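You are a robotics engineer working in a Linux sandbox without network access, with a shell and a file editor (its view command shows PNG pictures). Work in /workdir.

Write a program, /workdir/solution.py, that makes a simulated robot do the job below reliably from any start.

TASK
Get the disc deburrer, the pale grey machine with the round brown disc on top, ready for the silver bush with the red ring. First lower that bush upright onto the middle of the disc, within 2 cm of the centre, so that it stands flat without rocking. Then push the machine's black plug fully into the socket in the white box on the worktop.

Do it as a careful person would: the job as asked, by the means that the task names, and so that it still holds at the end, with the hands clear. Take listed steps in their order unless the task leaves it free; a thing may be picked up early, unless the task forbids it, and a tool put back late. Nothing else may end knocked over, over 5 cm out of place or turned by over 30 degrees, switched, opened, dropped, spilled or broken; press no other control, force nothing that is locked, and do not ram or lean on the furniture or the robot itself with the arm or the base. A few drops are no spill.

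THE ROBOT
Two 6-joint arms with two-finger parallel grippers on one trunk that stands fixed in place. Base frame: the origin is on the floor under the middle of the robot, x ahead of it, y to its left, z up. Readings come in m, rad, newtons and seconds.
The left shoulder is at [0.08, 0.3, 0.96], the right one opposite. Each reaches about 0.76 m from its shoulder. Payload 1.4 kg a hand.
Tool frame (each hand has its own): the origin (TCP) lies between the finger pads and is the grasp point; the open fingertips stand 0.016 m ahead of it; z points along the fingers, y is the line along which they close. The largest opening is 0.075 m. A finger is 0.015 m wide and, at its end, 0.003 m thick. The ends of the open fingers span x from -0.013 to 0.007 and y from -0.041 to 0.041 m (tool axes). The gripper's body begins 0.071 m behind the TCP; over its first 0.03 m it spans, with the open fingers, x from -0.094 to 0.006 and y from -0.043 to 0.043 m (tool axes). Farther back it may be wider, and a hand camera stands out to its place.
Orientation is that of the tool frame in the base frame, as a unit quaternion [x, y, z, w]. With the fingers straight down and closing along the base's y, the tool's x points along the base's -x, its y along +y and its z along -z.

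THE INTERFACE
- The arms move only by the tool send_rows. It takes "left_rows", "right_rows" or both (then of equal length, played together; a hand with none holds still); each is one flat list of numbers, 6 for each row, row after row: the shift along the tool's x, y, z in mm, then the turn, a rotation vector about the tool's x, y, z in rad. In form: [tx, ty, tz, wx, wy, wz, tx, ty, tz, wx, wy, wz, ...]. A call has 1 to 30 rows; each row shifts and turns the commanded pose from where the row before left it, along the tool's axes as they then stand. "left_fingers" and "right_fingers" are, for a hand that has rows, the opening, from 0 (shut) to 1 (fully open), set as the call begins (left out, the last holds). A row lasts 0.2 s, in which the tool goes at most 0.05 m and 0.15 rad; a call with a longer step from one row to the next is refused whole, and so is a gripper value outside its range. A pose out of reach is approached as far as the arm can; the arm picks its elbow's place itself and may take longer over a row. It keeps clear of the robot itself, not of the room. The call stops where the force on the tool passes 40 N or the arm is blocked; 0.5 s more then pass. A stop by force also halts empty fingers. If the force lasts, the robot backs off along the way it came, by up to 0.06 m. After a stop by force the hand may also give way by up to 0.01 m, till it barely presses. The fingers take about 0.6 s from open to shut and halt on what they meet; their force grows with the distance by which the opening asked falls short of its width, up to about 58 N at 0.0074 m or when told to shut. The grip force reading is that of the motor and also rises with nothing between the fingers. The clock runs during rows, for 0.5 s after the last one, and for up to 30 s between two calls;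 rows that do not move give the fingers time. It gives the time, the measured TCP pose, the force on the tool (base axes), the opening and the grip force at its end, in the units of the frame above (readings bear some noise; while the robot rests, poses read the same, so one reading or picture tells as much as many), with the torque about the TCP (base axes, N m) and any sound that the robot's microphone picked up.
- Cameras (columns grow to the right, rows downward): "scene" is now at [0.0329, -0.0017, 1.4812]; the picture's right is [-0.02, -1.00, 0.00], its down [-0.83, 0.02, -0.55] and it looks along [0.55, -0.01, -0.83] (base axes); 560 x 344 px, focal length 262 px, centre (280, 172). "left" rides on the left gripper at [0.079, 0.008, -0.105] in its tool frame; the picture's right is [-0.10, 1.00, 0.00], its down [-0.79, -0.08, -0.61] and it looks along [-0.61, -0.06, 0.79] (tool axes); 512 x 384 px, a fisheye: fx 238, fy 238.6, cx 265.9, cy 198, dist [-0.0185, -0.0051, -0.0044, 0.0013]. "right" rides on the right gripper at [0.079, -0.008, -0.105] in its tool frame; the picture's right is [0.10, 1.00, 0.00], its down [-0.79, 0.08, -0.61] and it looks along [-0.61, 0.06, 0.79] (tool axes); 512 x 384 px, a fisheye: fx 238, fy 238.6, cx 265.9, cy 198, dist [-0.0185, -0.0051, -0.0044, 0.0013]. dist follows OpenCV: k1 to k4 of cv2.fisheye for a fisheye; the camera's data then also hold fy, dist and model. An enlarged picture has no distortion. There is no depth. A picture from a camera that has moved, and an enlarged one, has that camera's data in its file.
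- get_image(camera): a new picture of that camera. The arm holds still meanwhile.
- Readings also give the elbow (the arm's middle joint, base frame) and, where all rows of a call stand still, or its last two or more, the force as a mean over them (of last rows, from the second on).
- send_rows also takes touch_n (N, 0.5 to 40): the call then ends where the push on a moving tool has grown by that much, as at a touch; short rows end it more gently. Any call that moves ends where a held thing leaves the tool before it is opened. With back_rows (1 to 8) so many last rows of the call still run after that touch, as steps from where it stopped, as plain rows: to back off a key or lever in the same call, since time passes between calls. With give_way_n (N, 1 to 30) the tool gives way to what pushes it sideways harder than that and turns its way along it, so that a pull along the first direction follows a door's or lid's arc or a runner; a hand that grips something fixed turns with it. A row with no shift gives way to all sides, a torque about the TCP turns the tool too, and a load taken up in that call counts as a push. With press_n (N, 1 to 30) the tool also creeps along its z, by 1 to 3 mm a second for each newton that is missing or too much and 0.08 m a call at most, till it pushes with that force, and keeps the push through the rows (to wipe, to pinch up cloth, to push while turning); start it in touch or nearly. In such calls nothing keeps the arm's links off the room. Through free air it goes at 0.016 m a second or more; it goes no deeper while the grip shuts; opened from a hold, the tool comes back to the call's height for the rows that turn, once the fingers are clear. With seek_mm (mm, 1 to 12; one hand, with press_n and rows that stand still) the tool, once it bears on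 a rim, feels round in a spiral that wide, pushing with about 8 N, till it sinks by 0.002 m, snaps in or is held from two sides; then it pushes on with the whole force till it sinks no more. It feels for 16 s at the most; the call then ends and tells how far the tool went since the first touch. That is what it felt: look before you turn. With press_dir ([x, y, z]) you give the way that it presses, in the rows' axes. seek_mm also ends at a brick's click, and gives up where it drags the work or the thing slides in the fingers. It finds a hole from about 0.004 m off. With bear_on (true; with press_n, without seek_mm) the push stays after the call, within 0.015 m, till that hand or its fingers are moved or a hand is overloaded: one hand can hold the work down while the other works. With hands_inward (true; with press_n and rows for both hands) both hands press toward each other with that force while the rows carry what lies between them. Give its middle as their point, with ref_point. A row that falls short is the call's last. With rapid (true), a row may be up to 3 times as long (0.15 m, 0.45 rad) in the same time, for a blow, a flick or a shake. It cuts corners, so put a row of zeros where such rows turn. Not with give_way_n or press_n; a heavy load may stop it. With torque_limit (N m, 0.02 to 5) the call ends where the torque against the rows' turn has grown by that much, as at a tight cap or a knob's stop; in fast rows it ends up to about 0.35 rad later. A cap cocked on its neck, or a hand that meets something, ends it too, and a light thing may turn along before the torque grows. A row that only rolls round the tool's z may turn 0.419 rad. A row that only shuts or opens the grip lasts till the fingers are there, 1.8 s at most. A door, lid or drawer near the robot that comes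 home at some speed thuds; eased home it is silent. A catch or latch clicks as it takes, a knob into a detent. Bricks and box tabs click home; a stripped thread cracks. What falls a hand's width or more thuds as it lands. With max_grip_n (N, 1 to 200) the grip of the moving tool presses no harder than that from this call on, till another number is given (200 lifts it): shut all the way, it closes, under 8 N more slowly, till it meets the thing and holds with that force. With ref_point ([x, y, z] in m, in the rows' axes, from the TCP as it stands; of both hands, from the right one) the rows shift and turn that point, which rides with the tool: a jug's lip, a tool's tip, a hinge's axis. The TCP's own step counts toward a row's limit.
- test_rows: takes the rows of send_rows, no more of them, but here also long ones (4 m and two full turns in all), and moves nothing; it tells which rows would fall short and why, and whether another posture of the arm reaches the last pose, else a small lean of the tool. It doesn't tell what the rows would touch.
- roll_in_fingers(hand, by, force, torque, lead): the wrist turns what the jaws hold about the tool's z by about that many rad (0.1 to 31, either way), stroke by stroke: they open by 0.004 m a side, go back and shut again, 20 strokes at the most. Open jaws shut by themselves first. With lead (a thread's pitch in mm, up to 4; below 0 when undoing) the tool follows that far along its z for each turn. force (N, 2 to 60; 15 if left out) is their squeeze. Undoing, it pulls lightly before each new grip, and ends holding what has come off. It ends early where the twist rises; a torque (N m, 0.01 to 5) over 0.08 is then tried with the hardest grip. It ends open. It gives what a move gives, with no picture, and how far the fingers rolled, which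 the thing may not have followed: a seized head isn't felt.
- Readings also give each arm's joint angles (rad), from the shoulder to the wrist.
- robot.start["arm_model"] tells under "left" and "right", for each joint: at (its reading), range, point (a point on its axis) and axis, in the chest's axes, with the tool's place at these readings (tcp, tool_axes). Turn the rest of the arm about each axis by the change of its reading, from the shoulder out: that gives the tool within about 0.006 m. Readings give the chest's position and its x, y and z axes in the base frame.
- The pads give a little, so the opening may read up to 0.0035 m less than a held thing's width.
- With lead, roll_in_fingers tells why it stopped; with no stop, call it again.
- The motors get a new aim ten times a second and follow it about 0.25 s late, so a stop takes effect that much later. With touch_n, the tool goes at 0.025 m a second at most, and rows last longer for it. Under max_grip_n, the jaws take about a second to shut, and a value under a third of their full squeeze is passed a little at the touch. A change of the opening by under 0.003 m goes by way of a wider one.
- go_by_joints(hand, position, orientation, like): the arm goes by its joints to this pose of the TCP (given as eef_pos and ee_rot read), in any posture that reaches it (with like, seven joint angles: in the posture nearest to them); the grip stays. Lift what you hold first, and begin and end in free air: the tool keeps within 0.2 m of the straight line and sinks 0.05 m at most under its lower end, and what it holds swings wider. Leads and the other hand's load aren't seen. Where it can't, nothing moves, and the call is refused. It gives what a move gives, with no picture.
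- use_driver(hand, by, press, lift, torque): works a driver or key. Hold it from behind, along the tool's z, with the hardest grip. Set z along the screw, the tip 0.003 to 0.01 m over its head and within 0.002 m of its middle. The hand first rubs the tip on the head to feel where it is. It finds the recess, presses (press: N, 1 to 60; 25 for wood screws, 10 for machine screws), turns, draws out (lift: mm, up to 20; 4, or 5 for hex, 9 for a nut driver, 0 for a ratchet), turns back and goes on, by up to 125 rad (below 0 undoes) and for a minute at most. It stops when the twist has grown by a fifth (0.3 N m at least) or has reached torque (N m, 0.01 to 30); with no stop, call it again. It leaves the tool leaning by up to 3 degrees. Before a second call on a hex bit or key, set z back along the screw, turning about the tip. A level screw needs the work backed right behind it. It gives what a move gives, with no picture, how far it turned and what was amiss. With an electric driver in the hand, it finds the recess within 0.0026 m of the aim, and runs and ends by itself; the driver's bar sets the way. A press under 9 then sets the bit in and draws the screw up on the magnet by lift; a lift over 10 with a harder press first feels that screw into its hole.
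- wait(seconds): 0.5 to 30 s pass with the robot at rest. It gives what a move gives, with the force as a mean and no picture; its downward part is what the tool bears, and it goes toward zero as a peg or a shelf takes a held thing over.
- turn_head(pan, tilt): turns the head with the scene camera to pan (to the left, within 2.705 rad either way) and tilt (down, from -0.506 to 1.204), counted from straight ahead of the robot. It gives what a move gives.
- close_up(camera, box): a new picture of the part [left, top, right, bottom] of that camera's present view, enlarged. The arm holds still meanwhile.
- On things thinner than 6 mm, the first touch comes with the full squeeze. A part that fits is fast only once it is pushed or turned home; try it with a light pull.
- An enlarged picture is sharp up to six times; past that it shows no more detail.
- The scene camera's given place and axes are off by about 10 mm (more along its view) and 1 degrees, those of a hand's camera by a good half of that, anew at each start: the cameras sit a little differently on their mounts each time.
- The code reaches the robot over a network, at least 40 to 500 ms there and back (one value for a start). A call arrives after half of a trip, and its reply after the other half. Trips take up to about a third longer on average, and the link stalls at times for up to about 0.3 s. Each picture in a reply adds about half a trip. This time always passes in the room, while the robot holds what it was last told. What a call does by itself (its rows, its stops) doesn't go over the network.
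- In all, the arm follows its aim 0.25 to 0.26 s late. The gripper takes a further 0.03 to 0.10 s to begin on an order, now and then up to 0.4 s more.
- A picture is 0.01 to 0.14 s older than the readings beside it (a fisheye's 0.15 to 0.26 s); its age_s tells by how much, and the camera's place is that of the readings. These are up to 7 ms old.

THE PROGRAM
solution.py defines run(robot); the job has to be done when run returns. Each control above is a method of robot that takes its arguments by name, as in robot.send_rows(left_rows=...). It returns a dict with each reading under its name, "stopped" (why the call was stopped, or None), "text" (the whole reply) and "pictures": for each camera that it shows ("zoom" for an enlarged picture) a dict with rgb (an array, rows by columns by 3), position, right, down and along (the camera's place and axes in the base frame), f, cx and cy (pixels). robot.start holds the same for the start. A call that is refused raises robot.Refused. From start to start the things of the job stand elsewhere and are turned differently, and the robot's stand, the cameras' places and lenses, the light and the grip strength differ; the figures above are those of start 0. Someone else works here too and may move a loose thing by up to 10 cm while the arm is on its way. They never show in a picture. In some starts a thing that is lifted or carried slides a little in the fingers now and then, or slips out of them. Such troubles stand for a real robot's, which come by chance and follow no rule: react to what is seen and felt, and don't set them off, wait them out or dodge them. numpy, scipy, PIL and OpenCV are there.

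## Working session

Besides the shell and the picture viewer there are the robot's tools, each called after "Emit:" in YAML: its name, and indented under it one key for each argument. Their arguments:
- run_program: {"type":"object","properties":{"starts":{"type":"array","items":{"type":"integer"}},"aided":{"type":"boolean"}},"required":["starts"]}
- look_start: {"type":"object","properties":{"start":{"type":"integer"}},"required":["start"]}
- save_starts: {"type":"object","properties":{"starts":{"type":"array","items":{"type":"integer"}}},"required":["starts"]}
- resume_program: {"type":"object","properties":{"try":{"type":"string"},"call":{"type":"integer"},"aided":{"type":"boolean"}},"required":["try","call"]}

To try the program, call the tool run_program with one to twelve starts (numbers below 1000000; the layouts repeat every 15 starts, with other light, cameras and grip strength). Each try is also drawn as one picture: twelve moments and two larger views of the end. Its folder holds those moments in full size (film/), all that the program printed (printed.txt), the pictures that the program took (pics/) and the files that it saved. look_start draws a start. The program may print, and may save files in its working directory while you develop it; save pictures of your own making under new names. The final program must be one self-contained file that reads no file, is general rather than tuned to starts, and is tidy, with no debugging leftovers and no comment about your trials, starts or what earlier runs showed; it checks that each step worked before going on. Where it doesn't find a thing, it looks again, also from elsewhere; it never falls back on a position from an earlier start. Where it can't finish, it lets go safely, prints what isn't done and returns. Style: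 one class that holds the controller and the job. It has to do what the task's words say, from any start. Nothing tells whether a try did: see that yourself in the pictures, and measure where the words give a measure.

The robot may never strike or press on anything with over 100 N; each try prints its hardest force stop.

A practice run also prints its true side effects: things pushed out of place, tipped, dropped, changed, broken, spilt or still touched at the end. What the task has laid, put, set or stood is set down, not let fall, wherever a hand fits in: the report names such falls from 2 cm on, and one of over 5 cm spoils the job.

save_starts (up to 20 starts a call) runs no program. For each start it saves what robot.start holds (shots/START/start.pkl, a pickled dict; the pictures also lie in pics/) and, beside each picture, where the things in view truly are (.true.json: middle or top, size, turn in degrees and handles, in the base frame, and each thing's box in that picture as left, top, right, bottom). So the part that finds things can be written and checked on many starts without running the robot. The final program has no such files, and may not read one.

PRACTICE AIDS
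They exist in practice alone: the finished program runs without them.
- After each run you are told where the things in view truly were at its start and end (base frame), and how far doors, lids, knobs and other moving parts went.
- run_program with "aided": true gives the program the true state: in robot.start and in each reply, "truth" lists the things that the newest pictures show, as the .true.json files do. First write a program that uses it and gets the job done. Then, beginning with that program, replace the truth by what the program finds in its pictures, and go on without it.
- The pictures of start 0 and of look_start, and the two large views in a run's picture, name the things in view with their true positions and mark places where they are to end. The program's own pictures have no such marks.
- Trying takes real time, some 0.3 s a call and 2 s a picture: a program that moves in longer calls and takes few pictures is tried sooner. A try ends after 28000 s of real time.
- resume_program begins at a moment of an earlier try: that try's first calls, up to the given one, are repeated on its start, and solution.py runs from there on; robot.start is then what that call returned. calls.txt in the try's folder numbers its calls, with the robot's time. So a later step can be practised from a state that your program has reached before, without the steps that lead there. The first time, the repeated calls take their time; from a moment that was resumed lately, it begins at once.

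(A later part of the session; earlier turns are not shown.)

```bash
cd /workdir/dev; ls; wc -l p*.py devtail.py; cat p1*.py
```

```text
all.png
base.py
data.py
devtail.py
dv.py
exp1.py
exp10.py
exp11.py
exp12.py
exp13.py
exp14.py
exp2.py
exp3.py
exp4.py
exp5.py
exp6.py
exp7.py
exp8.py
exp9.py
geo.py
ident.py
kin.py
mk.sh
old
ov.py
p1.py
p2.py
p3.py
p4.py
p5.py
p6.py
plugs.pkl
reach.py
show.py
t.png
t2.png
t_all.py
t_bush.py
t_col.py
t_dbg.py
t_gen.py
t_ik.py
t_lay.py
t_mach.py
t_model.py
t_plan.py
t_plug.py
t_plug2.py
t_plug3.py
t_reach.py
t_reach_b.py
t_seam.py
t_site.py
t_sock.py
t_sock2.py
t_sock3.py
t_stick.py
t_tip.py
tile.py
vis.py
z0.png
  239 p1.py
  227 p2.py
  120 p3.py
  237 p4.py
  116 p5.py
  278 p6.py
   89 devtail.py
 1306 total
"""Stand the red-ringed bush on the deburrer's disc, then push the deburrer's plug into its socket."""
import itertools

import cv2
import numpy as np
from numpy.linalg import inv, norm
from scipy.spatial.transform import Rotation

X, Y, Z = np.eye(3)
DARK, BRIGHT, EITHER, LINE, RED = 1, -1, 0, 2, 3    # what an outline's inside is like; LINE is a thin dark line
NOTHING = dict(pose=None, score=0.0, shown=0.0, length=0.0)


# ---------------------------------------------------------------- geometry (poses are 4 x 4; all of it broadcasts)

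def unit(v):
    return v / (norm(v, axis=-1, keepdims=True) + 1e-12)


def turn(vector):
    return Rotation.from_rotvec(np.reshape(vector, (-1, 3))).as_matrix().reshape(np.shape(vector)[:-1] + (3, 3))


def about(axis, degrees):
    return turn(np.multiply.outer(np.radians(degrees), axis))


def pose(place, R=np.eye(3)):
    P = np.zeros(np.broadcast_shapes(np.shape(place)[:-1], R.shape[:-2]) + (4, 4))
    P[..., :3, :3], P[..., :3, 3], P[..., 3, 3] = R, place, 1
    return P


def at(P):
    return P[..., :3, 3]


def axes(P):
    return P[..., :3, :3]


def apply(P, points):
    return points @ axes(P).swapaxes(-1, -2) + (at(P) if np.ndim(points) == 1 else at(P)[..., None, :])


def moved(P, shift, angle=np.zeros(3)):
    """P shifted, and turned about its own origin, both in base axes."""
    return pose(at(P) + shift, turn(angle) @ axes(P))


def twist(A, B):
    """The shift and the turn that take pose A to pose B."""
    R = axes(B) @ axes(A).swapaxes(-1, -2)
    angle = Rotation.from_matrix(R.reshape(-1, 3, 3)).as_rotvec().reshape(R.shape[:-1])
    return np.concatenate([at(B) - at(A), angle], -1)


def grid(*ranges):
    return np.stack(np.meshgrid(*ranges, indexing="ij"), -1).reshape(-1, len(ranges))


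def shades(box, eye, points):
    """Whether a box (pose, half sizes) lies between the eye and the points."""
    eye, points = apply(inv(box[0]), eye[..., None, :]), apply(inv(box[0]), points)
    a, b = [(side * np.array(box[1]) - eye) / (points - eye + 1e-12) for side in (-1, 1)]
    near, far = np.minimum(a, b).max(-1), np.maximum(a, b).min(-1)
    return (near < far) & (near < 1) & (far > 0)


def distance(box, points):
    """Signed distance of points from a box."""
    d = np.abs(apply(inv(box[0]), points)) - box[1]
    return norm(np.maximum(d, 0), axis=-1) + np.minimum(d.max(-1), 0)


def spread(shift, degrees):
    """Standard deviations of a pose."""
    return np.r_[np.broadcast_to(shift, 3), np.radians(np.broadcast_to(degrees, 3))]


# ---------------------------------------------------------------- pictures

def camera(picture):
    rgb = cv2.GaussianBlur(picture["rgb"].astype(np.float32), (0, 0), 0.9)
    R = Rotation.from_matrix(np.array([picture[k] for k in ("right", "down", "along")]).T).as_matrix()
    return dict(pose=pose(picture["position"], R), f=picture["f"], centre=np.array([picture["cx"], picture["cy"]]),
                size=np.array(rgb.shape[1::-1]), rgb=rgb, grey=rgb.mean(2) + 12, screens=[],
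                red=(rgb[..., 0] - rgb[..., 1:].max(2)) / (rgb[..., 0] + 25))


def project(cam, points):
    d = (points - at(cam["pose"])) @ axes(cam["pose"])
    return cam["centre"] + cam["f"] * d[..., :2] / np.maximum(d[..., 2:], 1e-3)


def ray(cam, uv):
    d = (uv - cam["centre"]) / cam["f"]
    return unit(np.concatenate([d, np.ones_like(d[..., :1])], -1)) @ axes(cam["pose"]).T


def on_level(cam, uv, z):
    d = ray(cam, uv)
    return at(cam["pose"]) + d * (z - cam["pose"][2, 3]) / d[..., 2:]


def scale(cam, point):
    """Pixels to the metre at a point."""
    return cam["f"] / np.maximum((point - at(cam["pose"])) @ cam["pose"][:3, 2], 1e-3)


def within(cam, uv, margin=3):
    return ((uv > margin) & (uv < cam["size"] - 1 - margin)).all(-1)


def sample(image, uv):
    spots = np.resize(uv.astype(np.float32), (uv.size // 1024 + 1, 512, 2))
    values = cv2.remap(image, spots, None, cv2.INTER_LINEAR, borderMode=cv2.BORDER_REPLICATE)
    return values.reshape((-1,) + image.shape[2:])[:uv.size // 2].reshape(uv.shape[:-1] + image.shape[2:])


# ---------------------------------------------------------------- outlines
# An outline has one row for each point: place, tangent, outward direction, kind and weight, in the thing's frame.

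def outline(points, tangent, outward, kind, weight=1.0):
    parts = [np.broadcast_to(v, points.shape) for v in (points, tangent, outward)]
    return np.concatenate(parts + [np.broadcast_to(v, points.shape[:-1])[..., None] for v in (kind, weight)], -1)


def joined(*parts):
    lead = np.broadcast_shapes(*[p.shape[:-2] for p in parts])
    return np.concatenate([np.broadcast_to(p, lead + p.shape[-2:]) for p in parts], -2)


def circle(centre, radius, n, kind, axis=Z):
    out = about(axis, np.arange(n) * 360 / n) @ X
    return outline(centre + radius * out, np.cross(axis, out), out, kind)


def rod(eye, start, end, radius, n, kind):
    """The two flanks of a cylinder."""
    along = unit(end - start)
    side = unit(np.cross(along, start - eye))[..., None, :]
    return joined(*[outline(np.linspace(start, end, n) + radius * out, along, out, kind) for out in (side, -side)])


def block(eye, centre, half, radius, n, kind):
    """The silhouette of a box with rounded edges."""
    inner, parts = np.array(half) - radius, []
    for k, sa, sb in itertools.product(range(3), (1, -1), (1, -1)):
        e, a, b = np.roll(np.eye(3), -k, 0) * [[1], [sa], [sb]]
        middle, count = centre + inner * (a + b), max(2, round(n * inner[k] / inner.max()))
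        flanks = rod(eye, middle - inner * e, middle + inner * e, radius, count, kind)
        flanks = np.where((flanks[..., :1, 6:9] @ (a + b) > 0)[..., None], flanks[..., :count, :], flanks[..., count:, :])
        flanks[..., 10] = (flanks[..., 6:9] @ a >= 0) & (flanks[..., 6:9] @ b >= 0)
        parts.append(flanks)
    return joined(*parts)


def seen_as(cam, shape, P):
    """A thing's outline at pose P: points, pixels, pixel normals, their change with a shift, kinds and weights."""
    eye = at(cam["pose"])
    rows = shape(apply(inv(P), eye))
    points, R = apply(P, rows[..., :3]), axes(P).swapaxes(-1, -2)
    plane = np.cross(rows[..., 3:6] @ R, points - eye)
    plane *= np.sign((plane * (rows[..., 6:9] @ R)).sum(-1, keepdims=True) + 1e-15)
    normal = plane @ cam["pose"][:3, :2]
    gain = plane / (norm(normal, axis=-1, keepdims=True) + 1e-12) * scale(cam, points)[..., None]
    uv = project(cam, points)
    shown = within(cam, uv)
    for box in cam["screens"]:
        shown &= ~shades((box[0], np.add(box[1], 0.0015)), eye, points)
    weight = rows[..., 10] * norm(plane, axis=-1) / norm(points - eye, axis=-1)
    return points, uv, unit(normal), gain, rows[..., 9], weight * shown, weight


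def nearest_edges(cam, uv, normal, kind, reach, width, weak=0.015):
    """For each point, the way along its normal to the best edge of its kind, and that edge's strength (0 to 1)."""
    s = np.arange(-2 * (reach + width + 1), 2 * (reach + width + 1) + 1) / 2
    spots = uv[:, None] + s[:, None] * normal[:, None]
    side = 1.5 * normal[:, None, ::-1] * (1, -1)
    grey, red = [sum(sample(cam[key], spots + k * side) for k in (-1, 0, 1)) / 3 for key in ("grey", "red")]
    level = np.where(kind[:, None] == RED, -red, grey / grey.mean(1, keepdims=True))
    slope = np.roll(level, -2, 1) - np.roll(level, 2, 1)
    left, right = np.roll(level, 2 * width, 1), np.roll(level, -2 * width, 1)
    dip = 1.5 * (np.minimum(left, right) - level)
    r = np.select([kind[:, None] == LINE, kind[:, None] == EITHER], [dip, np.abs(slope)], np.sign(kind)[:, None] * slope)
    before, after = np.roll(r, 1, 1), np.roll(r, -1, 1)
    peak = (r >= before) & (r > after) & (r > weak) & (np.abs(s) <= reach)
    merit = peak * r / (np.abs(r) + 4 * weak) * np.exp(-(s / reach) ** 2)
    best = np.arange(len(uv)), merit.argmax(1)
    a, b, c = before[best], r[best], after[best]
    way = s[best[1]] + np.clip(0.25 * (a - c) / np.minimum(a - 2 * b + c, -1e-9), -0.25, 0.25)
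    return way, peak[best] * b / (np.abs(b) + 2 * weak)


def fit(cam, shape, P, sigma, reach=0.005, prior=None):
    """Draw an outline onto the picture's edges, from pose P on, held to the prior pose by the deviations sigma."""
    prior, hold = P if prior is None else prior, np.diag(sigma ** -2.0) if sigma.ndim == 1 else inv(sigma @ sigma.T)
    pixels = scale(cam, at(P))
    for span in np.ceil(np.geomspace(max(2, reach * pixels), 2, 7)).astype(int):
        points, uv, normal, gain, kind, weight, whole = seen_as(cam, shape, P)
        use = weight > 0
        if use.sum() < 8:
            return NOTHING
        way, strength = nearest_edges(cam, uv[use], normal[use], kind[use], span, max(2, round(0.0007 * pixels)))
        J = np.hstack([gain[use], np.cross(points[use] - at(P), gain[use])])
        x = np.zeros(6)
        for width in np.geomspace(span, max(0.8, span / 5), 6):
            w = weight[use] * strength / (1 + ((way - J @ x) / width) ** 2) ** 2 / max(1, span / 3) ** 2 / 2
            info = J.T @ (w[:, None] * J)
            x = np.linalg.solve(info + hold, J.T @ (w * way) + hold @ twist(P, prior))
        P = moved(P, x[:3], x[3:])
    met = strength * np.exp(-((way - J @ x) / max(1.5, 0.0005 * pixels)) ** 2)
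    return dict(pose=P, score=np.average(met, weights=weight[use]), shown=weight.sum() / whole.sum(),
                length=weight.sum(), info=info)


def merit(found):
    return (found["score"] - G['b1']) * found["length"]


def likeliest(cam, shape, poses, count, blur=0.0009, boost=1):
    """Of many poses, some unlike ones whose outlines run best along the picture's edges."""
    pixels = np.median(scale(cam, at(poses)))
    soft = cv2.GaussianBlur(np.log(cam["grey"]), (0, 0), blur * pixels)
    slopes = np.dstack(np.gradient(soft)[::-1]) * blur * pixels
    scores = []
    for part in np.array_split(poses, len(poses) // 2000 + 1):
        _, uv, normal, _, kind, weight, _ = seen_as(cam, shape, part)
        slope = sample(slopes, uv)
        size = norm(slope, axis=-1)
        cosine = (slope * normal).sum(-1) / (size + 1e-9)
        met = np.where((np.abs(kind) == 1) & (kind * cosine < 0), 0, cosine ** 8) * size / (size + 0.04)
        scores.append(((met - G['b2']) * weight).sum(-1))
    left, chosen = poses[np.argsort(-np.concatenate(scores) * boost)[:2000]], []
    while len(left) and len(chosen) < count:
        chosen.append(left[0])
        left = left[norm(twist(left[0], left) / spread(0.006, 18), axis=1) > 1]
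    return chosen
```

```bash
cd /workdir/dev; cat p3*.py
```

```text
# ---------------------------------------------------------------- the arm and the hand

JOINTS = [0, 1, 3, 4, 5, 6]                         # the readings that are real joints
STIFFNESS = np.array([80, 80, 80, 10, 10, 10.0])    # N m / rad
ELBOW_STEP = 0.05                                   # a row's change of 1 / elbow angle; faster, the arm trails its readings
GIVE = 0.0004                                       # m / N: how far the arm bends without the readings showing it
FULL = 0.075                                        # the widest opening


def hand_pose(place, azimuth, lean, roll=0):
    """Fingers leaning forward from straight down, toward the azimuth; without roll they close level (degrees)."""
    return pose(place, about(Z, azimuth) @ about(X, roll) @ about(-Y, lean) @ np.diag([-1.0, 1, -1]))


def raised(hand, way):
    """A hand's pose moved upward in the plane of its pads."""
    return moved(hand, way * unit(Z - hand[:3, 1] * hand[2, 1]))


def heading(direction):
    return np.degrees(np.arctan2(direction[..., 1], direction[..., 0]))


def tilt(P):
    return np.degrees(np.arccos(np.clip(P[..., 2, 2], -1, 1)))


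def levelled(P):
    """P set upright by the least turn."""
    axis = np.cross(P[..., :3, 2], Z)
    return moved(P, 0, unit(axis) * np.radians(tilt(P))[..., None])


def forward(arm, q):
    """The tool's pose and Jacobian at joint angles q."""
    P, points, lines = np.eye(4), [], []
    for k in range(6):
        points.append(apply(P, arm["point"][k]) + 0 * q[..., :3])
        lines.append(axes(P) @ arm["axis"][k] + 0 * q[..., :3])
        R = turn((q[..., k, None] - arm["at"][k]) * arm["axis"][k])
        P = P @ pose(arm["point"][k] - R @ arm["point"][k], R)
    P, points, lines = P @ arm["tool"], np.stack(points, -2), np.stack(lines, -2)
    return P, np.concatenate([np.cross(lines, at(P)[..., None, :] - points), lines], -1).swapaxes(-1, -2)


def solve(arm, goals, margin):
    """Joint angles, a margin short of their limits, that bring the tool to these poses' places, turned most like them."""
    low, high = arm["range"].T + [[0, 0, 0.42, 0, 0, 0], [0] * 6] + [[margin], [-margin]]
    q = arm["at"] + 0 * at(goals)[..., :1]
    for lever in np.geomspace(0.3, 0.015, 18):
        (P, J), over = forward(arm, q), np.clip(q, low, high) - q
        weight = np.r_[1, 1, 1, lever, lever, 1.5 * lever]
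        miss, J = twist(P, goals) * weight, J * weight[:, None]
        stiffness = J.swapaxes(-1, -2) @ J + np.eye(6) * ((over != 0) + 0.01 * lever ** 2)[..., None]
        step = np.linalg.solve(stiffness, J.swapaxes(-1, -2) @ miss[..., None] + over[..., None])[..., 0]
        q = q + step / np.maximum(1, np.abs(step).max(-1, keepdims=True) / 0.4)
    return q


def feasible(arm, goals, margin, point=np.zeros(3)):
    """These poses, turned about a point of the tool as far as the arm needs to reach them."""
    arm, goals = dict(arm, tool=arm["tool"] @ pose(point)), goals @ pose(point)
    nearest = forward(arm, solve(arm, goals, margin))[0]
    miss = at(goals) - at(nearest)
    return moved(nearest, miss * (norm(miss, axis=-1, keepdims=True) < 0.003)) @ pose(-point)


def stages(start, end, shift, angle, eased=False, least=0):
    """Poses on the straight way to the end, in steps of at most this shift and angle."""
    way = twist(start, end)
    count = int(max(norm(way[:3]) / shift, norm(way[3:]) / angle, least) * (1.5 if eased else 1)) + 1
    share = np.linspace(0, 1, count + 1)[1:, None]
    share = share ** 2 * (3 - 2 * share) if eased else share
    return list(moved(start, share * way[:3], share * way[3:]))


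def hand_points(width):
    """Points on the fingers, the gripper's body and its camera, in the tool frame."""
    z, share, outer, side = grid(np.linspace(0.016, -0.06, 9), (0, 0.33, 0.67, 1), (0, 1), (1, -1)).T
    back = np.interp(z, (-0.045, -0.035, 0.016), (-0.093, -0.06, -0.005))
    fingers = np.stack([0.007 + share * (back - 0.007), side * outer * (0.008 - 0.31 * z), z], 1)
    body = grid((-0.094, -0.044, 0.006), (-0.045, 0, 0.045), (-0.071, -0.1, -0.15))
    points = np.vstack([fingers, body, grid((0.071, 0.093), (-0.02, 0.02), (-0.101, -0.123)), [[0.04, 0, -0.112]]])
    return points + np.multiply.outer(width, np.outer(np.r_[side, np.zeros(len(points) - len(side))], Y / 2))


def plug_grips():
    """Ways to hold the plug: on its flanks, over a diagonal, or on its ends, before or beyond the cord.
    Gives the hand's poses in the plug's frame, its turn from the cord's heading, and what speaks against each."""
    kinds = np.array([(0, 0, 0), (35, 0, 1.3), (41, 0, 0.9), (48, 0, 0.7), (53, 0, 0.8), (58, 0, 1.3), (90, 1, 0.2), (90, -1, 0.3)])
    k, side, lean, rise = grid(range(len(kinds)), (1, -1), np.arange(-15, 71, 5), (-0.002, 0.001, 0.004, 0.007)).T
    swivel, beside, drawback = kinds[k.astype(int)].T
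    depth = np.where(swivel % 90, -0.001, -0.006)
    hands = hand_pose(np.outer(rise, Z), side * swivel - 90, lean) @ pose(np.outer(depth, Z))
    z, share = grid(np.linspace(0.016, -0.024, 41), np.linspace(0, 1, 21)).T
    breadths = 0.012 + 1.08 * (0.016 - z)
    pad = apply(hands, np.stack([0.007 - share * breadths, 0 * z, z], 1))
    room = np.sqrt(np.maximum(0.0072 ** 2 - (pad[..., 2] - G['sz']) ** 2, 0))
    shift = -np.outer(beside * np.where(room > 0, room + beside[:, None] * pad[..., 0], 0).max(1), X)
    covered = (np.abs(pad + shift[:, None]) < [G['px'], G['py'], G['pz']]).all(-1) @ breadths * 50
    return moved(hands, shift), side * swivel, drawback + 70 / (covered + 1) + (rise / 0.012) ** 2 + ((lean - 30) / np.where(lean > 30, 28, 55)) ** 2


def breadth(held):
    """How wide a plug at this pose in the tool frame is between the fingers."""
    return 2 * np.abs(held[..., 1, :3]) @ [G['px'], G['py'], G['pz']]


def clearance(poses, width, boxes):
    points = apply(poses, hand_points(width))
    return np.min([distance(box, points).min(-1) for box in boxes], 0)


def arm_model(start, hand):
    model, chest = start["arm_model"][hand], pose(start["chest position"], np.transpose(start["chest axes"]))
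    part = {key: np.array(model[key], float)[JOINTS] for key in ("at", "range", "point", "axis")}
    tool = pose(model["tcp"], Rotation.from_matrix(np.transpose(model["tool_axes"])).as_matrix())
    return dict(part, point=apply(chest, part["point"]), axis=unit(part["axis"] @ axes(chest).T), tool=chest @ tool)
```

```bash
cd /workdir/dev; cat p4*.py
```

```text
class Job:
    """Moves both arms and does the job. Places are given in the frame that the head's camera sees."""

    def __init__(self, robot):
        self.robot, self.now = robot, dict(robot.start)
        self.wide = robot.start["pictures"]["scene"]
        hands = ("left", "right")
        self.arm = {hand: arm_model(robot.start, hand) for hand in hands}
        self.aim = {hand: self.read(hand) for hand in hands}        # the commanded pose
        self.home = dict(self.aim)
        self.fisheye = {hand: robot.start["pictures"][hand] for hand in hands}
        self.mount = {hand: inv(self.read(hand)) @ camera(self.fisheye[hand])["pose"] for hand in hands}
        self.lens_shift = {hand: np.zeros(3) for hand in hands}     # where its camera truly sits on the hand
        self.fault = {hand: np.zeros(9) for hand in hands}          # errors of six joints and of the frame's origin
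        self.doubt = {hand: np.diag(np.r_[np.radians([1, 1, 1.5, 3.5, 3, 2.5]), [0.015] * 3] ** 2) for hand in hands}
        self.force = dict.fromkeys(hands, 0.0)                      # upward, N
        self.boxes, self.white, self.snapped, self.plug = {}, {}, False, np.eye(4)

    # ------------------------------------------------------------ moving

    def read(self, hand):
        return pose(self.now[hand + "_eef_pos"], Rotation.from_quat(self.now[hand + "_ee_rot"]).as_matrix())

    def joints(self, hand):
        return np.array(self.now[hand + "_joint angles"])[JOINTS]

    def width(self, hand):
        return self.now[hand + "_gripper_width"]

    def effect(self, hand, q):
        """How the nine errors shift and turn the tool."""
        return np.hstack([forward(self.arm[hand], q)[1], np.eye(6, 3)])

    def where(self, hand):
        """The tool's pose, corrected by what its camera has seen."""
        off = self.effect(hand, self.joints(hand)) @ self.fault[hand]
        return moved(self.read(hand), off[:3], off[3:])

    def send(self, hand, aims, opening=None, **options):
        """Play one row to each of these commanded poses. Tells whether all were played."""
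        if opening is not None:
            options[hand + "_fingers"] = float(np.clip(opening / FULL, 0, 1))
        for first in range(0, len(aims), 30):
            part, before = np.array(aims[first:first + 30]), self.joints(hand)
            steps = twist(np.eye(4), inv(np.concatenate([[self.aim[hand]], part[:-1]])) @ part)
            reply = self.robot.send_rows(**{hand + "_rows": (steps * spread(1000, np.degrees(1))).ravel().tolist()}, **options)
            self.now.update(reply)
            self.snapped |= "snap" in str(reply.get("heard"))
            self.doubt[hand] += np.diag(np.r_[0.03 * (self.joints(hand) - before), 0, 0, 0] ** 2)
            if reply["stopped"] or any("out of reach" in key for key in reply):
                self.aim[hand], self.force[hand] = self.read(hand), 0.0
                return False
            self.aim[hand] = part[-1]
        return True

    def glide(self, hand, aims, speed=0.15, **options):
        """Take the command through these poses on straight lines, easing in and out, and rest."""
        path, rows = [self.aim[hand]], [self.aim[hand]]
        for aim in aims:
            path += stages(path[-1], aim, 0.2 * speed, min(0.13, 1.2 * speed), True)
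        swings = np.abs(np.diff(1 / solve(self.arm[hand], np.array(path), 0.03)[:, 2])) / ELBOW_STEP
        for aim, swing in zip(feasible(self.arm[hand], np.array(path[1:]), 0.03), swings):
            rows += stages(rows[-1], aim, 0.048, 0.145, least=swing)
        return self.send(hand, rows[1:] + rows[-1:] * int(min(6, 1 + swings.sum() / 3)), **options)

    def aim_for(self, hand, goal):
        """The command under which the tool truly stands at the goal and exerts the force that is set."""
        q = solve(self.arm[hand], goal, 0)
        off = self.effect(hand, q) @ self.fault[hand]
        return self.loaded(hand, moved(goal, -off[:3], -off[3:]), q, self.force[hand] * Z)

    def loaded(self, hand, aim, q, force):
        """A command with the lead that the soft joints, at angles q, need for this force."""
        P, J = forward(self.arm[hand], q)
        lead = twist(P, forward(self.arm[hand], q + J[:3].T @ force / STIFFNESS)[0])
        return moved(aim, lead[:3], lead[3:])

    def exert(self, hand, force, **options):
        """Make the tool bear a weight where it is, or with a negative force, press down."""
        change, self.force[hand] = force - self.force[hand], force
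        return self.glide(hand, [self.loaded(hand, self.aim[hand], self.joints(hand), change * Z)], **options)

    def ease(self, hand):
        """Go from pressing to barely touching, without lifting what was pressed."""
        here, self.force[hand] = moved(self.where(hand), -GIVE * self.force[hand] * Z), -1.5
        self.go(hand, here)

    def go(self, hand, *goals, **options):
        return self.glide(hand, [self.aim_for(hand, goal) for goal in goals], **options)

    def settle(self, hand, goal, within=0.0015, tries=6, point=np.zeros(3), speed=0.05):
        """Lead the command beyond the goal till the soft joints have brought a point of the tool there."""
        for done in range(tries + 1):
            miss = twist(self.where(hand) @ pose(point), goal @ pose(point))
            if norm(miss[:3] / within) < 1 and norm(miss[3:]) < 0.02:
                return True
            miss[2] *= 0.75 if miss[2] < 0 else 1
            aim = moved(self.aim[hand] @ pose(point), miss[:3], miss[3:]) @ pose(-point)
            if done == tries or norm(at(aim) - at(self.aim_for(hand, goal))) > 0.04 or not self.glide(hand, [aim], speed):
                return False

    def fingers(self, hand, opening, **options):
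        self.send(hand, [self.aim[hand]] * 4, opening, **options)
        return self.width(hand)

    def reachable(self, hand, goals, point=np.zeros(3), margin=0.1):
        """These poses, turned about a point of the tool as far as the arm needs."""
        arm, shift = dict(self.arm[hand], at=self.arm[hand]["at"] - self.fault[hand][:6]), self.fault[hand][6:]
        return moved(feasible(arm, moved(goals, -shift), margin, point), shift)

    def crowding(self, poses, opening):
        """How near the hand comes to the things at these poses; 1 is a touch."""
        return np.exp(-clearance(poses, opening, self.boxes.values()) / 0.005)

    def strain(self, hand, poses, opening, rise=0.03):
        """How near these poses, and those a little higher, come to the arm's limits and to the things; 1 is too near."""
        both = np.stack([poses, moved(poses, rise * Z)])
        short = norm(twist(both, self.reachable(hand, both, margin=0.3)), axis=-1).max(0)
        return (short / 0.1) ** 2 + 1.5 * self.crowding(poses, opening)

    # ------------------------------------------------------------ looking

    def surface(self, centre, span, step):
        """Points on whatever is uppermost, within span of a centre."""
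        offsets = np.arange(-span, span + step / 2, step)
        points = grid(centre[0] + offsets, centre[1] + offsets, [self.table])
        for P, half in self.boxes.values():
            over = (np.abs(apply(inv(P), points)[:, :2]) < half[:2]).all(1)
            points[over, 2] = np.maximum(points[over, 2], P[2, 3] + half[2])
        return points

    def close_up(self, name, low, high, size):
        low, high = np.clip(low, 0, size - 20), np.clip(high, 20, size)
        box = [int(v) for v in np.r_[low, np.maximum(high, low + 20)]]
        return camera(self.robot.close_up(camera=name, box=box)["pictures"]["zoom"])

    def head_view(self, point, span):
        """An enlarged picture from the head, span metres wide round a point."""
        cam = camera(self.wide)
        half = span / 2 * scale(cam, point) * cam["size"] / cam["size"][0]
        return self.close_up("scene", project(cam, point) - half, project(cam, point) + half, cam["size"])

    def face(self, pan, down):
        self.now.update(self.robot.turn_head(pan=float(pan), tilt=float(down)))
        self.wide = self.robot.get_image(camera="scene")["pictures"]["scene"]

    def hand_view(self, hand, points, margin=0.012):
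        """An enlarged picture from a hand that takes in these points."""
        lens, shift = self.fisheye[hand], pose(self.lens_shift[hand])
        seen = apply(inv(self.where(hand) @ shift @ self.mount[hand]), np.atleast_2d(points))
        angles = np.arccos(unit(seen)[:, 2:]) * unit(seen[:, :2])
        uv, pad = [lens["cx"], lens["cy"]] + lens["f"] * angles, lens["f"] * margin / norm(seen, axis=1, keepdims=True)
        low, high = (uv - pad).min(0), (uv + pad).max(0)
        size = np.array(lens["rgb"].shape[1::-1])
        half = np.clip((high - low).max() / 2, 45, 160)
        middle = np.clip((low + high) / 2, half, size - half)
        cam = self.close_up(hand, middle - half, middle + half, size)
        cam["pose"] = self.where(hand) @ shift @ inv(self.read(hand)) @ cam["pose"]
        return cam

    def calibrate(self, hand, side):
        """Find where the camera sits on the hand, from the open fingertips against the light room."""
        for lean, azimuth in ((70, 0), (75, 20), (75, -20), (65, 35)):
            self.go(hand, hand_pose([0.46, side * 0.28, self.table + 0.23], side * azimuth, lean), opening=FULL)
            tips = apply(self.where(hand), grid([0.007], np.array([-1, 1]) * (self.width(hand) / 2 + 0.0015), [0.016]))
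            cam = self.hand_view(hand, tips, 0.025)
            spots = [find_fingertip(cam, tip, axes(self.where(hand)) @ [0.4, 0, 1]) for tip in tips]
            if all(spot is not None for spot in spots):
                across = np.array([np.eye(3) - np.outer(d, d) for d in ray(cam, np.array(spots))])
                eye = np.linalg.solve(across.sum(0), (across @ tips[..., None]).sum(0)[:, 0])
                if norm(across @ (tips - eye)[..., None], axis=1).max() < 0.0015 and norm(eye - at(cam["pose"])) < 0.03:
                    self.lens_shift[hand] = (eye - at(cam["pose"])) @ axes(self.where(hand))
                    return
        raise RuntimeError(f"the {hand} camera does not show the fingertips")

    def bearings(self, hand, cam, finder, known):
        """Correct the hand's pose, and this picture's, by a fixed thing whose pose is known."""
        doubt = self.doubt[hand] + np.diag(np.r_[np.radians([0.1, 0.1, 0.1, 0.4, 0.3, 0.3]), [0.0015] * 3] ** 2)
        before, H = self.where(hand), self.effect(hand, self.joints(hand))
        H[:3] += np.cross(H[3:].T, at(known) - at(before)).T
        sigma = np.sqrt(np.diag(H @ doubt @ H.T)) + spread(0.004, 1)
        found = finder(cam, known, sigma, min(0.08, 2.5 * sigma[:3].max() + 0.01))
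        if found["score"] < 0.42 or found["shown"] < 0.25:
            return False
        noise = inv(found["info"] + np.diag(spread(0.1, 30) ** -2.0)) + np.diag(spread(0.0002, 0.3) ** 2)
        gain = doubt @ H.T @ inv(H @ doubt @ H.T + noise)
        self.fault[hand] += gain @ twist(found["pose"], known)
        self.doubt[hand] = doubt - gain @ H @ doubt
        cam["pose"] = self.where(hand) @ inv(before) @ cam["pose"]
        return True

    def survey(self):
        """Find the machine, the socket and the bin from the head."""
        for pan, down in ((None, None), (0, 0.8), (0.6, 0.8), (-0.6, 0.8), (0, 0.45), (1.2, 0.8), (-1.2, 0.8)):
            if pan is not None:
                self.face(pan, down)
            for disc in find_discs(camera(self.wide)):
                way = disc - 0.05 * Z - self.wide["position"]
                self.face(np.radians(heading(way)), np.arctan2(-way[2], norm(way[:2])))
                if self.survey_round(disc):
                    return
        raise RuntimeError("the deburrer and its socket are not to be seen")

    def survey_round(self, disc):
        whole = self.head_view(disc - 0.05 * Z, 0.8)
        socket = find_socket(whole, pose(disc - 0.057 * Z), spread((0.3, 0.3, 0.03), (1.5, 1.5, 30)), 0.3)
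        if socket["score"] < 0.3:
            return False
        socket = find_socket(self.head_view(at(socket["pose"]), 0.25), socket["pose"], spread(0.02, (1.5, 1.5, 5)), 0.03)
        if socket["score"] < 0.55:
            return False
        self.socket = levelled(socket["pose"])
        self.table, R = self.socket[2, 3] - 0.039, axes(self.socket)
        cam = self.head_view(disc - 0.03 * Z, 0.4)
        disc = on_level(cam, project(cam, disc), self.table + 0.096)
        machine = find_machine(cam, pose(disc, R), spread((0.02, 0.02, 0.002), (1, 1, 3)), 0.03)
        if machine["score"] < 0.5:
            return False
        self.machine = levelled(machine["pose"])
        self.boxes = dict(table=(self.machine @ pose([0.28, 0, -0.146]), (0.4, 0.6, 0.05)),
                          socket=(self.socket @ pose(-0.0195 * Z), (0.042, 0.042, 0.0195)),
                          case=(self.machine @ pose(-0.0535 * Z), (0.08, 0.085, 0.0425)),
                          disc=(self.machine @ pose(-0.005 * Z), (0.06, 0.06, 0.005)))
        self.boxes.update(zip(["bin"], find_bin(whole, self.table, R)))
        return True

    def raise_hand(self, hand):
        self.glide(hand, [hand_pose(at(self.home[hand]) + [-0.025, 0, 0.095], 0, 15)])

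    def park(self, hand):
        """Take a hand back over the things, to beside its place at the start."""
        here = self.where(hand)
        side = np.sign(self.home[hand][1, 3])
        clear = hand_pose([0.42, side * 0.3, self.table + 0.22], 0, 50)
        self.go(hand, moved(here, max(0, self.table + 0.2 - here[2, 3]) * Z - 0.04 * unit(here[:3, 2] * [1, 1, 0])), clear)
```

```bash
cd /workdir/dev; cat p6*.py
```

```text
    # ------------------------------------------------------------ the plug (right hand)

    def socket_bearings(self, margin=0.012):
        corners = apply(self.socket, grid((-0.042, 0.042), (-0.042, 0.042), [0]))
        cam = self.hand_view("right", corners, margin)
        cam["screens"] = [(self.plug, (0.02, 0.022, 0.014))]
        if self.bearings("right", cam, find_socket, self.socket):
            self.white["right"] = self.plate_colour(cam)
            return True
        return False

    def plate_colour(self, cam):
        uv = project(cam, apply(self.socket, 0.033 * about(Z, np.arange(12) * 30) @ X))
        return np.median(sample(cam["rgb"], uv), 0)

    def plug_in(self, cam, name, poses, sigma, trust):
        """Take the plug's pose from a picture. Tells whether it shows."""
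        cam["screens"] = [self.boxes["socket"], self.boxes["case"]]
        found = find_plug(cam, poses, self.white[name], sigma, self.plug, trust)
        if found["score"]:
            P = found["pose"]
            self.say('plug %s %.2f %.2f w%.0f' % (self.tag, found['score'], found['plain'], found['worth']), _mm(apply(P, -0.0103 * Z) - at(self.socket)), 'yaw %.0f tilt %.0f' % (heading(P[:3, 0]), tilt(P)), self.true())
        if found["score"] < 0.55 or found["worth"] < 8:
            return False
        self.plug = found["pose"]
        return True

    def plug_from_head(self):
        """Search all that the cord reaches, with the hand aside."""
        self.go("right", hand_pose(at(self.socket) + [-0.08, -0.15, 0.12], 45, 45))
        self.tag = 'aside'
        self.socket_bearings(0.05)
        centre = at(self.socket) + [0.07, 0, 0]
        cam = self.head_view(centre, 0.3)
        self.white["scene"], self.plug = self.plate_colour(cam), pose(centre)
        places = self.surface(centre, 0.11, 0.004)
        places = places[places[:, 2] < self.socket[2, 3] + 0.001]
        for lean in (0, 45):
            self.tag = 'head'
            poses = resting(places, leanings(lean, 15)[:, None] @ about(Z, np.arange(0, 180, 15)))
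            if self.plug_in(cam, "scene", poses, spread((0.005, 0.005, 0.002), 8), 0):
                self.tag = 'head2'
                if self.plug_near(self.head_view(at(self.plug), 0.15), "scene", 0.016, 1):
                    return
        raise RuntimeError("the plug is not to be seen")

    def plug_near(self, cam, name, span, trust):
        poses = resting(self.surface(at(self.plug), span, 0.004), leanings(45, 15)[:, None] @ about(Z, np.arange(0, 180, 15)))
        poses = np.concatenate([poses, self.seat(np.arange(0, 0.02, 0.002))])
        return self.plug_in(cam, name, poses, spread((0.005, 0.005, 0.002), 8), trust)

    def plug_at_hand(self, span):
        self.socket_bearings()
        return self.plug_near(self.hand_view("right", at(self.plug), 0.035 + span), "right", span, 3)

    def plug_in_fingers(self, span, degrees, trust):
        """Find how the plug lies in the fingers. Gripped flat on two faces, it can only swing."""
        here, held = self.where("right"), self.plug_held
        k = np.argmax(np.abs(held[1, :2]))
        flat = abs(self.width("right") - 2 * (G['px'], G['py'])[k]) < 0.0009
        swings = np.radians(np.arange(-degrees, degrees + 1, 5 if flat else 10))
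        others, offsets = [0] if flat else swings, np.arange(-span, span + 0.001, 0.003)
        if flat:
            held = moved(held, 0, np.cross(held[:3, k], Y) * np.sign(held[1, k]))
        poses = moved(held, grid(offsets, np.array([-0.002, 0, 0.002]) - held[1, 3], offsets)[:, None], grid(others, swings, others))
        sigma = np.kron(np.eye(2), axes(here)) * spread(0.004, (0.7, 6, 0.7) if flat else 6)
        self.plug = here @ held
        cam = self.hand_view("right", at(self.plug) - 0.005 * Z, 0.045)
        if not self.plug_in(cam, "right", here @ poses.reshape(-1, 4, 4), sigma, trust):
            return False
        self.say('held', _mm(twist(self.plug_held, inv(here) @ self.plug)), self.width('right'))
        self.plug_held = inv(here) @ self.plug
        return True

    def cord_heading(self, plug):
        """How far a plug is turned from its seat, counted the way that does not wind the cord round it."""
        return (heading(-axes(self.socket).T @ plug[:3, 1]) + 140) % 360 - 140

    def seating(self, held):
        """What speaks against seating a plug that is held like this: how far askew it has to go in, and want of room."""
        plugs, pins = self.seat(np.array([[-0.004], [0.012]])), apply(held, -PINS * Z)
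        hands = self.reachable("right", plugs @ inv(held), pins)
        askew = twist(plugs[0], hands[0] @ held)[..., 3:] / np.radians([7, 7, 4])
        return (askew ** 2).sum(-1) + self.crowding(hands[1], breadth(held) + 0.004)

    def plan_plug(self, tried):
        """Choose a grip that the hand can take where the plug stands and keep into the socket, and an opening.
        The fingers may come a little askew: the plug turns to them as they shut."""
        grips, swivel, cost = plug_grips()
        cost += self.seating(inv(grips))
        k, yaw, roll = grid(range(len(grips)), np.arange(-18, 19, 6), np.arange(-25, 26, 5)).T
        flat = swivel[k] % 90 == 0
        cost = cost[k] + (yaw / np.where(flat, 18, 1)) ** 2 + (roll / np.where(flat, 20, 14)) ** 2
        use = (cost < 16) & (np.abs(self.cord_heading(self.plug) + swivel[k] + yaw - 12) < 130)
        grips, cost, swivel, yaw, roll = grips[k[use]], cost[use], swivel[k[use]], yaw[use], roll[use]
        hands = self.plug @ pose(0 * Z, about(Z, yaw) @ turn(np.radians(roll)[:, None] * (about(Z, swivel) @ Y))) @ grips
        opening = np.minimum(breadth(inv(hands) @ self.plug) + 0.012, FULL)
        short = norm(twist(hands, self.reachable("right", hands, margin=0.07)), axis=1)
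        cost += (short / 0.04) ** 2 + 0.2 * norm(twist(self.where("right"), hands)[:, 3:], axis=1)
        for before in tried:
            cost += 0.5 * np.exp(-(norm(twist(before, hands) / spread(0.02, 20), axis=1)) ** 2)
        use = np.argsort(cost)[:5000]
        best = use[np.argmin(cost[use] + self.crowding(hands[use], opening[use] - 0.006))]
        self.say('plan e %.0f swivel %.0f lean %.0f h %.0f yaw %.0f roll %.0f az %.0f open %.0f gap %.1f short %.1f seat %.2f cost %.2f' % (self.cord_heading(self.plug), swivel[best], 180 - tilt(grips[best]), 1000 * apply(grips[best], 0.016 * Z)[2], yaw[best], roll[best], (heading(hands[best, :3, 1]) + 90) % 360 - 180, opening[best] * 1000, 1000 * clearance(hands[best], opening[best], self.boxes.values()), np.degrees(short[best]), self.seating(inv(grips[best])[None])[0], cost[best]), _mm(at(grips[best])), len(cost), loud=True)
        self.plug_held = inv(grips[best])
        spare = clearance(hands[best], opening[best], self.boxes.values())
        return hands[best], min(FULL, opening[best] + np.clip(2 * spare - 0.004, 0, 0.008))

    def take_plug(self, tried):
        """Grip and lift the plug. Tells whether the fingers hold it."""
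        grip, opening = self.plan_plug(tried)
        for _ in range(3):
            here, before = self.where("right"), grip
            self.go("right", *self.reachable("right", np.array([moved(here, max(0, grip[2, 3] + 0.05 - here[2, 3]) * Z),
                                                                raised(grip, 0.05)])), opening=opening)
            self.settle("right", self.reachable("right", raised(grip, 0.05)), (0.003, 0.003, 0.006), 2)
            self.tag = 'hover'
            if not self.plug_at_hand(0.024):
                return False
            grip, opening = self.plan_plug(tried)
            if norm(twist(before, grip) / spread(0.02, 20)) < 1:
                break
        tried.append(grip)
        self.fingers("right", opening)
        self.settle("right", self.reachable("right", raised(grip, 0.025), margin=0.07), (0.002, 0.002, 0.004), 3)
        self.plug_stood = self.plug
        self.tag = 'low'
        if self.plug_at_hand(0.008) and norm(twist(self.plug_stood, self.plug) / spread(0.01, 15)) > 1:
            return False
        grip = self.reachable("right", moved(grip, at(self.plug) - at(self.plug_stood)), margin=0.05)
        self.settle("right", raised(grip, 0.01), (0.002, 0.002, 0.004), 2)
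        self.settle("right", grip, 0.002, 4)
        self.say('at', self.true()); self.snap(self.hand_view("right", at(self.plug), 0.05), 'at')
        width = self.fingers("right", 0)
        self.say('width %.1f for %.1f' % (1000 * width, 1000 * breadth(self.plug_held)), self.true(), loud=True)
        if not self.holds_plug():
            return False
        self.tag = 'lifted'
        if self.go("right", self.reachable("right", moved(grip, 0.05 * Z), margin=0.05), speed=0.06):
            self.plug_in_fingers(0.009, 30, 3)
        return self.holds_plug()

    def holds_plug(self):
        return 0.03 < self.width("right") < 0.058

    def holding(self, plug):
        """The hand's pose that gives the held plug this pose, or as nearly as the arm can."""
        return self.reachable("right", plug @ inv(self.plug_held), apply(self.plug_held, -PINS * Z), 0.08)

    def aloft(self, plug):
        """A pose of the plug above this one, where the cord hangs free of the socket's box and is not yet taut."""
        plug = moved(plug, (self.socket[2, 3] + PINS + 0.035 - plug[2, 3]) * Z)
        cord = apply(plug, -0.033 * Y) - apply(self.machine, CORD_ROOT)
        return moved(plug, -unit(cord) * max(0, norm(cord) - CORD))

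    def seat(self, depth=0.0):
        """The plug's pose on the middle of the socket, with the cord leaving to the back and the pins so deep."""
        return self.socket @ pose(np.multiply.outer(PINS - depth, Z), about(Z, 90))

    def pins(self):
        """Where the plug's pins end, from the middle of the socket."""
        return apply(inv(self.socket) @ self.plug, -PINS * Z)

    def entered(self, depth):
        return norm(self.pins()[:2]) < 0.006 and self.pins()[2] < -depth and tilt(self.plug) < 12

    def hold_at(self, goal, within, tries):
        """Bring the held plug's pins to a pose."""
        self.settle("right", self.holding(goal), within, tries, apply(self.plug_held, -PINS * Z))

    def sight(self, span, degrees):
        self.socket_bearings()
        return self.holds_plug() and self.plug_in_fingers(span, degrees, 5)

    def carry_plug(self, goal, gap):
        """Take the held plug up, round and across, and down to a gap above a pose."""
        start = self.where("right") @ self.plug_held
        share, spin = np.linspace(0, 1, 4), self.cord_heading(goal) - self.cord_heading(start)
        path = pose(at(start) + np.outer(share ** 2, at(goal) - at(start)), about(Z, share * spin) @ axes(levelled(start)))
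        self.go("right", *[self.holding(self.aloft(P)) for P in path], self.holding(moved(goal, (gap + 0.008) * Z)), speed=0.1)
        if self.holds_plug():
            self.hold_at(moved(goal, gap * Z), (0.003, 0.003, 0.005), 3)

    def put_plug(self):
        """Put the held plug into the socket, or else back where it stood."""
        cost = self.seating(self.plug_held[None])[0]
        self.say('seating %.2f' % cost, loud=True)
        if cost < 8:
            self.carry_plug(self.seat(), 0.012)
            self.tag = 'over'
            if self.sight(0.006, 20) and self.insert(self.seat()):
                return
        if self.holds_plug():
            self.carry_plug(self.plug_stood, 0.01)
            self.hold_at(moved(self.plug_stood, 0.002 * Z), (0.004, 0.004, 0.003), 3)
            self.say('stand', self.true(), loud=True)

    def insert(self, goal):
        """Feel for the holes, each time allowing for where the pins came down before. Tells whether they are in."""
        allowance = 0 * X
        for _ in range(5):
            self.hold_at(moved(goal, allowance + 0.005 * Z), (0.0015, 0.0015, 0.003), 4)
            self.tag = 'aim'
            if not self.sight(0.003, 10):
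                return False
            self.hold_at(moved(goal, allowance + 0.003 * Z), (0.001, 0.0008, 0.003), 5)
            self.say('aimed', _mm(apply(self.where('right') @ self.plug_held, -PINS * Z) - at(self.socket)), self.true(), loud=True)
            self.snap(self.head_view(at(self.socket) + 0.02 * Z, 0.15), 'aimed'); _LOG[-1].update(plug=self.where('right') @ self.plug_held, hand=self.where('right'), width=self.width('right'))
            self.glide("right", [moved(self.aim["right"], -0.005 * Z)], 0.02)
            self.exert("right", -9, speed=0.05)
            self.ease("right")
            self.tag = 'pushed'
            if not self.sight(0.003, 10):
                return False
            self.say('pushed', _mm(self.pins()), self.true(), loud=True)
            tips, eye = apply(self.plug, -PINS * Z), at(self.where("right") @ self.mount["right"])
            landed = eye + (tips - eye) * (self.socket[2, 3] - eye[2]) / (tips - eye)[2] - at(self.socket)
            if self.entered(0.002) and landed @ unit(tips - eye) < -0.005:
                self.exert("right", -17, speed=0.05)
                self.ease("right")
                return True
            allowance = np.clip(allowance - 0.7 * landed, -0.006, 0.006)
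            self.exert("right", 0)
            self.glide("right", [moved(self.aim["right"], 0.006 * Z)], 0.03)
        return False

    def press_home(self):
        """Push on the plug's back with the shut fingertips."""
        tip, top = np.array([0.005, 0, 0.016]), apply(self.plug, 0.012 * Z)
        azimuth, lean = grid(np.arange(-20, 41, 5), np.arange(10, 60, 5)).T
        poses = hand_pose(np.r_[at(self.socket)[:2], top[2]], azimuth, lean) @ pose(-tip)
        goal = poses[np.argmin(self.strain("right", poses, 0.0) + (lean / 70) ** 2)]
        self.go("right", moved(goal, 0.025 * Z), speed=0.08, opening=0)
        self.settle("right", moved(goal, 0.01 * Z), (0.003, 0.003, 0.005), 2, tip)
        self.socket_bearings()
        self.settle("right", moved(goal, 0.003 * Z), (0.0015, 0.0015, 0.004), 4, tip)
        self.glide("right", [moved(self.aim["right"], -0.006 * Z)], 0.03)
        if self.exert("right", -8) and self.exert("right", -15):
            aim = self.aim["right"]
            way = unit(at(self.loaded("right", aim, self.joints("right"), -Z)) - at(aim))
            for creep in (0.055, 0.075):
                if self.snapped or not self.send("right", [self.aim["right"]] * 12, press_n=30, press_dir=list(way @ axes(aim))):
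                    break
                self.aim["right"] = moved(aim, creep * way)
                self.say('pressed', self.now['right_ft_force'], _mm(apply(self.where('right'), tip) - at(self.socket)), self.true(), loud=True)
        self.force["right"], clear = 0.0, self.reachable("right", moved(goal, 0.045 * Z) @ pose(0 * Z, about(-Y, 10)))
        if not self.go("right", clear, speed=0.2):
            self.go("right", clear)
        self.aim["right"] = self.read("right")

    def step_back(self):
        """Let go of the plug, rise clear of it and see where it is."""
        self.fingers("right", 0.068)
        self.say('open', self.true(), loud=True)
        self.force["right"], here = 0.0, self.where("right")
        high = moved(here, max(0.01, self.socket[2, 3] + 0.075 - here[2, 3]) * Z)
        view = hand_pose(at(self.socket) + [0, 0, 0.085], 10, 30)
        self.go("right", self.reachable("right", high), self.reachable("right", view), speed=0.1)
        self.tag = 'left'
        if not self.plug_at_hand(0.032):
            self.plug_from_head()

    def plug_up(self):
        self.raise_hand("right")
        self.calibrate("right", -1)
        self.plug_from_head()
        tried = []
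        for _ in range(8):
            if self.entered(0.006):
                self.press_home()
            elif self.take_plug(tried):
                self.put_plug()
            self.step_back()
            if self.entered(0.015) and self.snapped:
                self.say('DONE', _mm(self.pins()), self.true(), loud=True)
                return
        raise RuntimeError("the plug is not in its socket")
```

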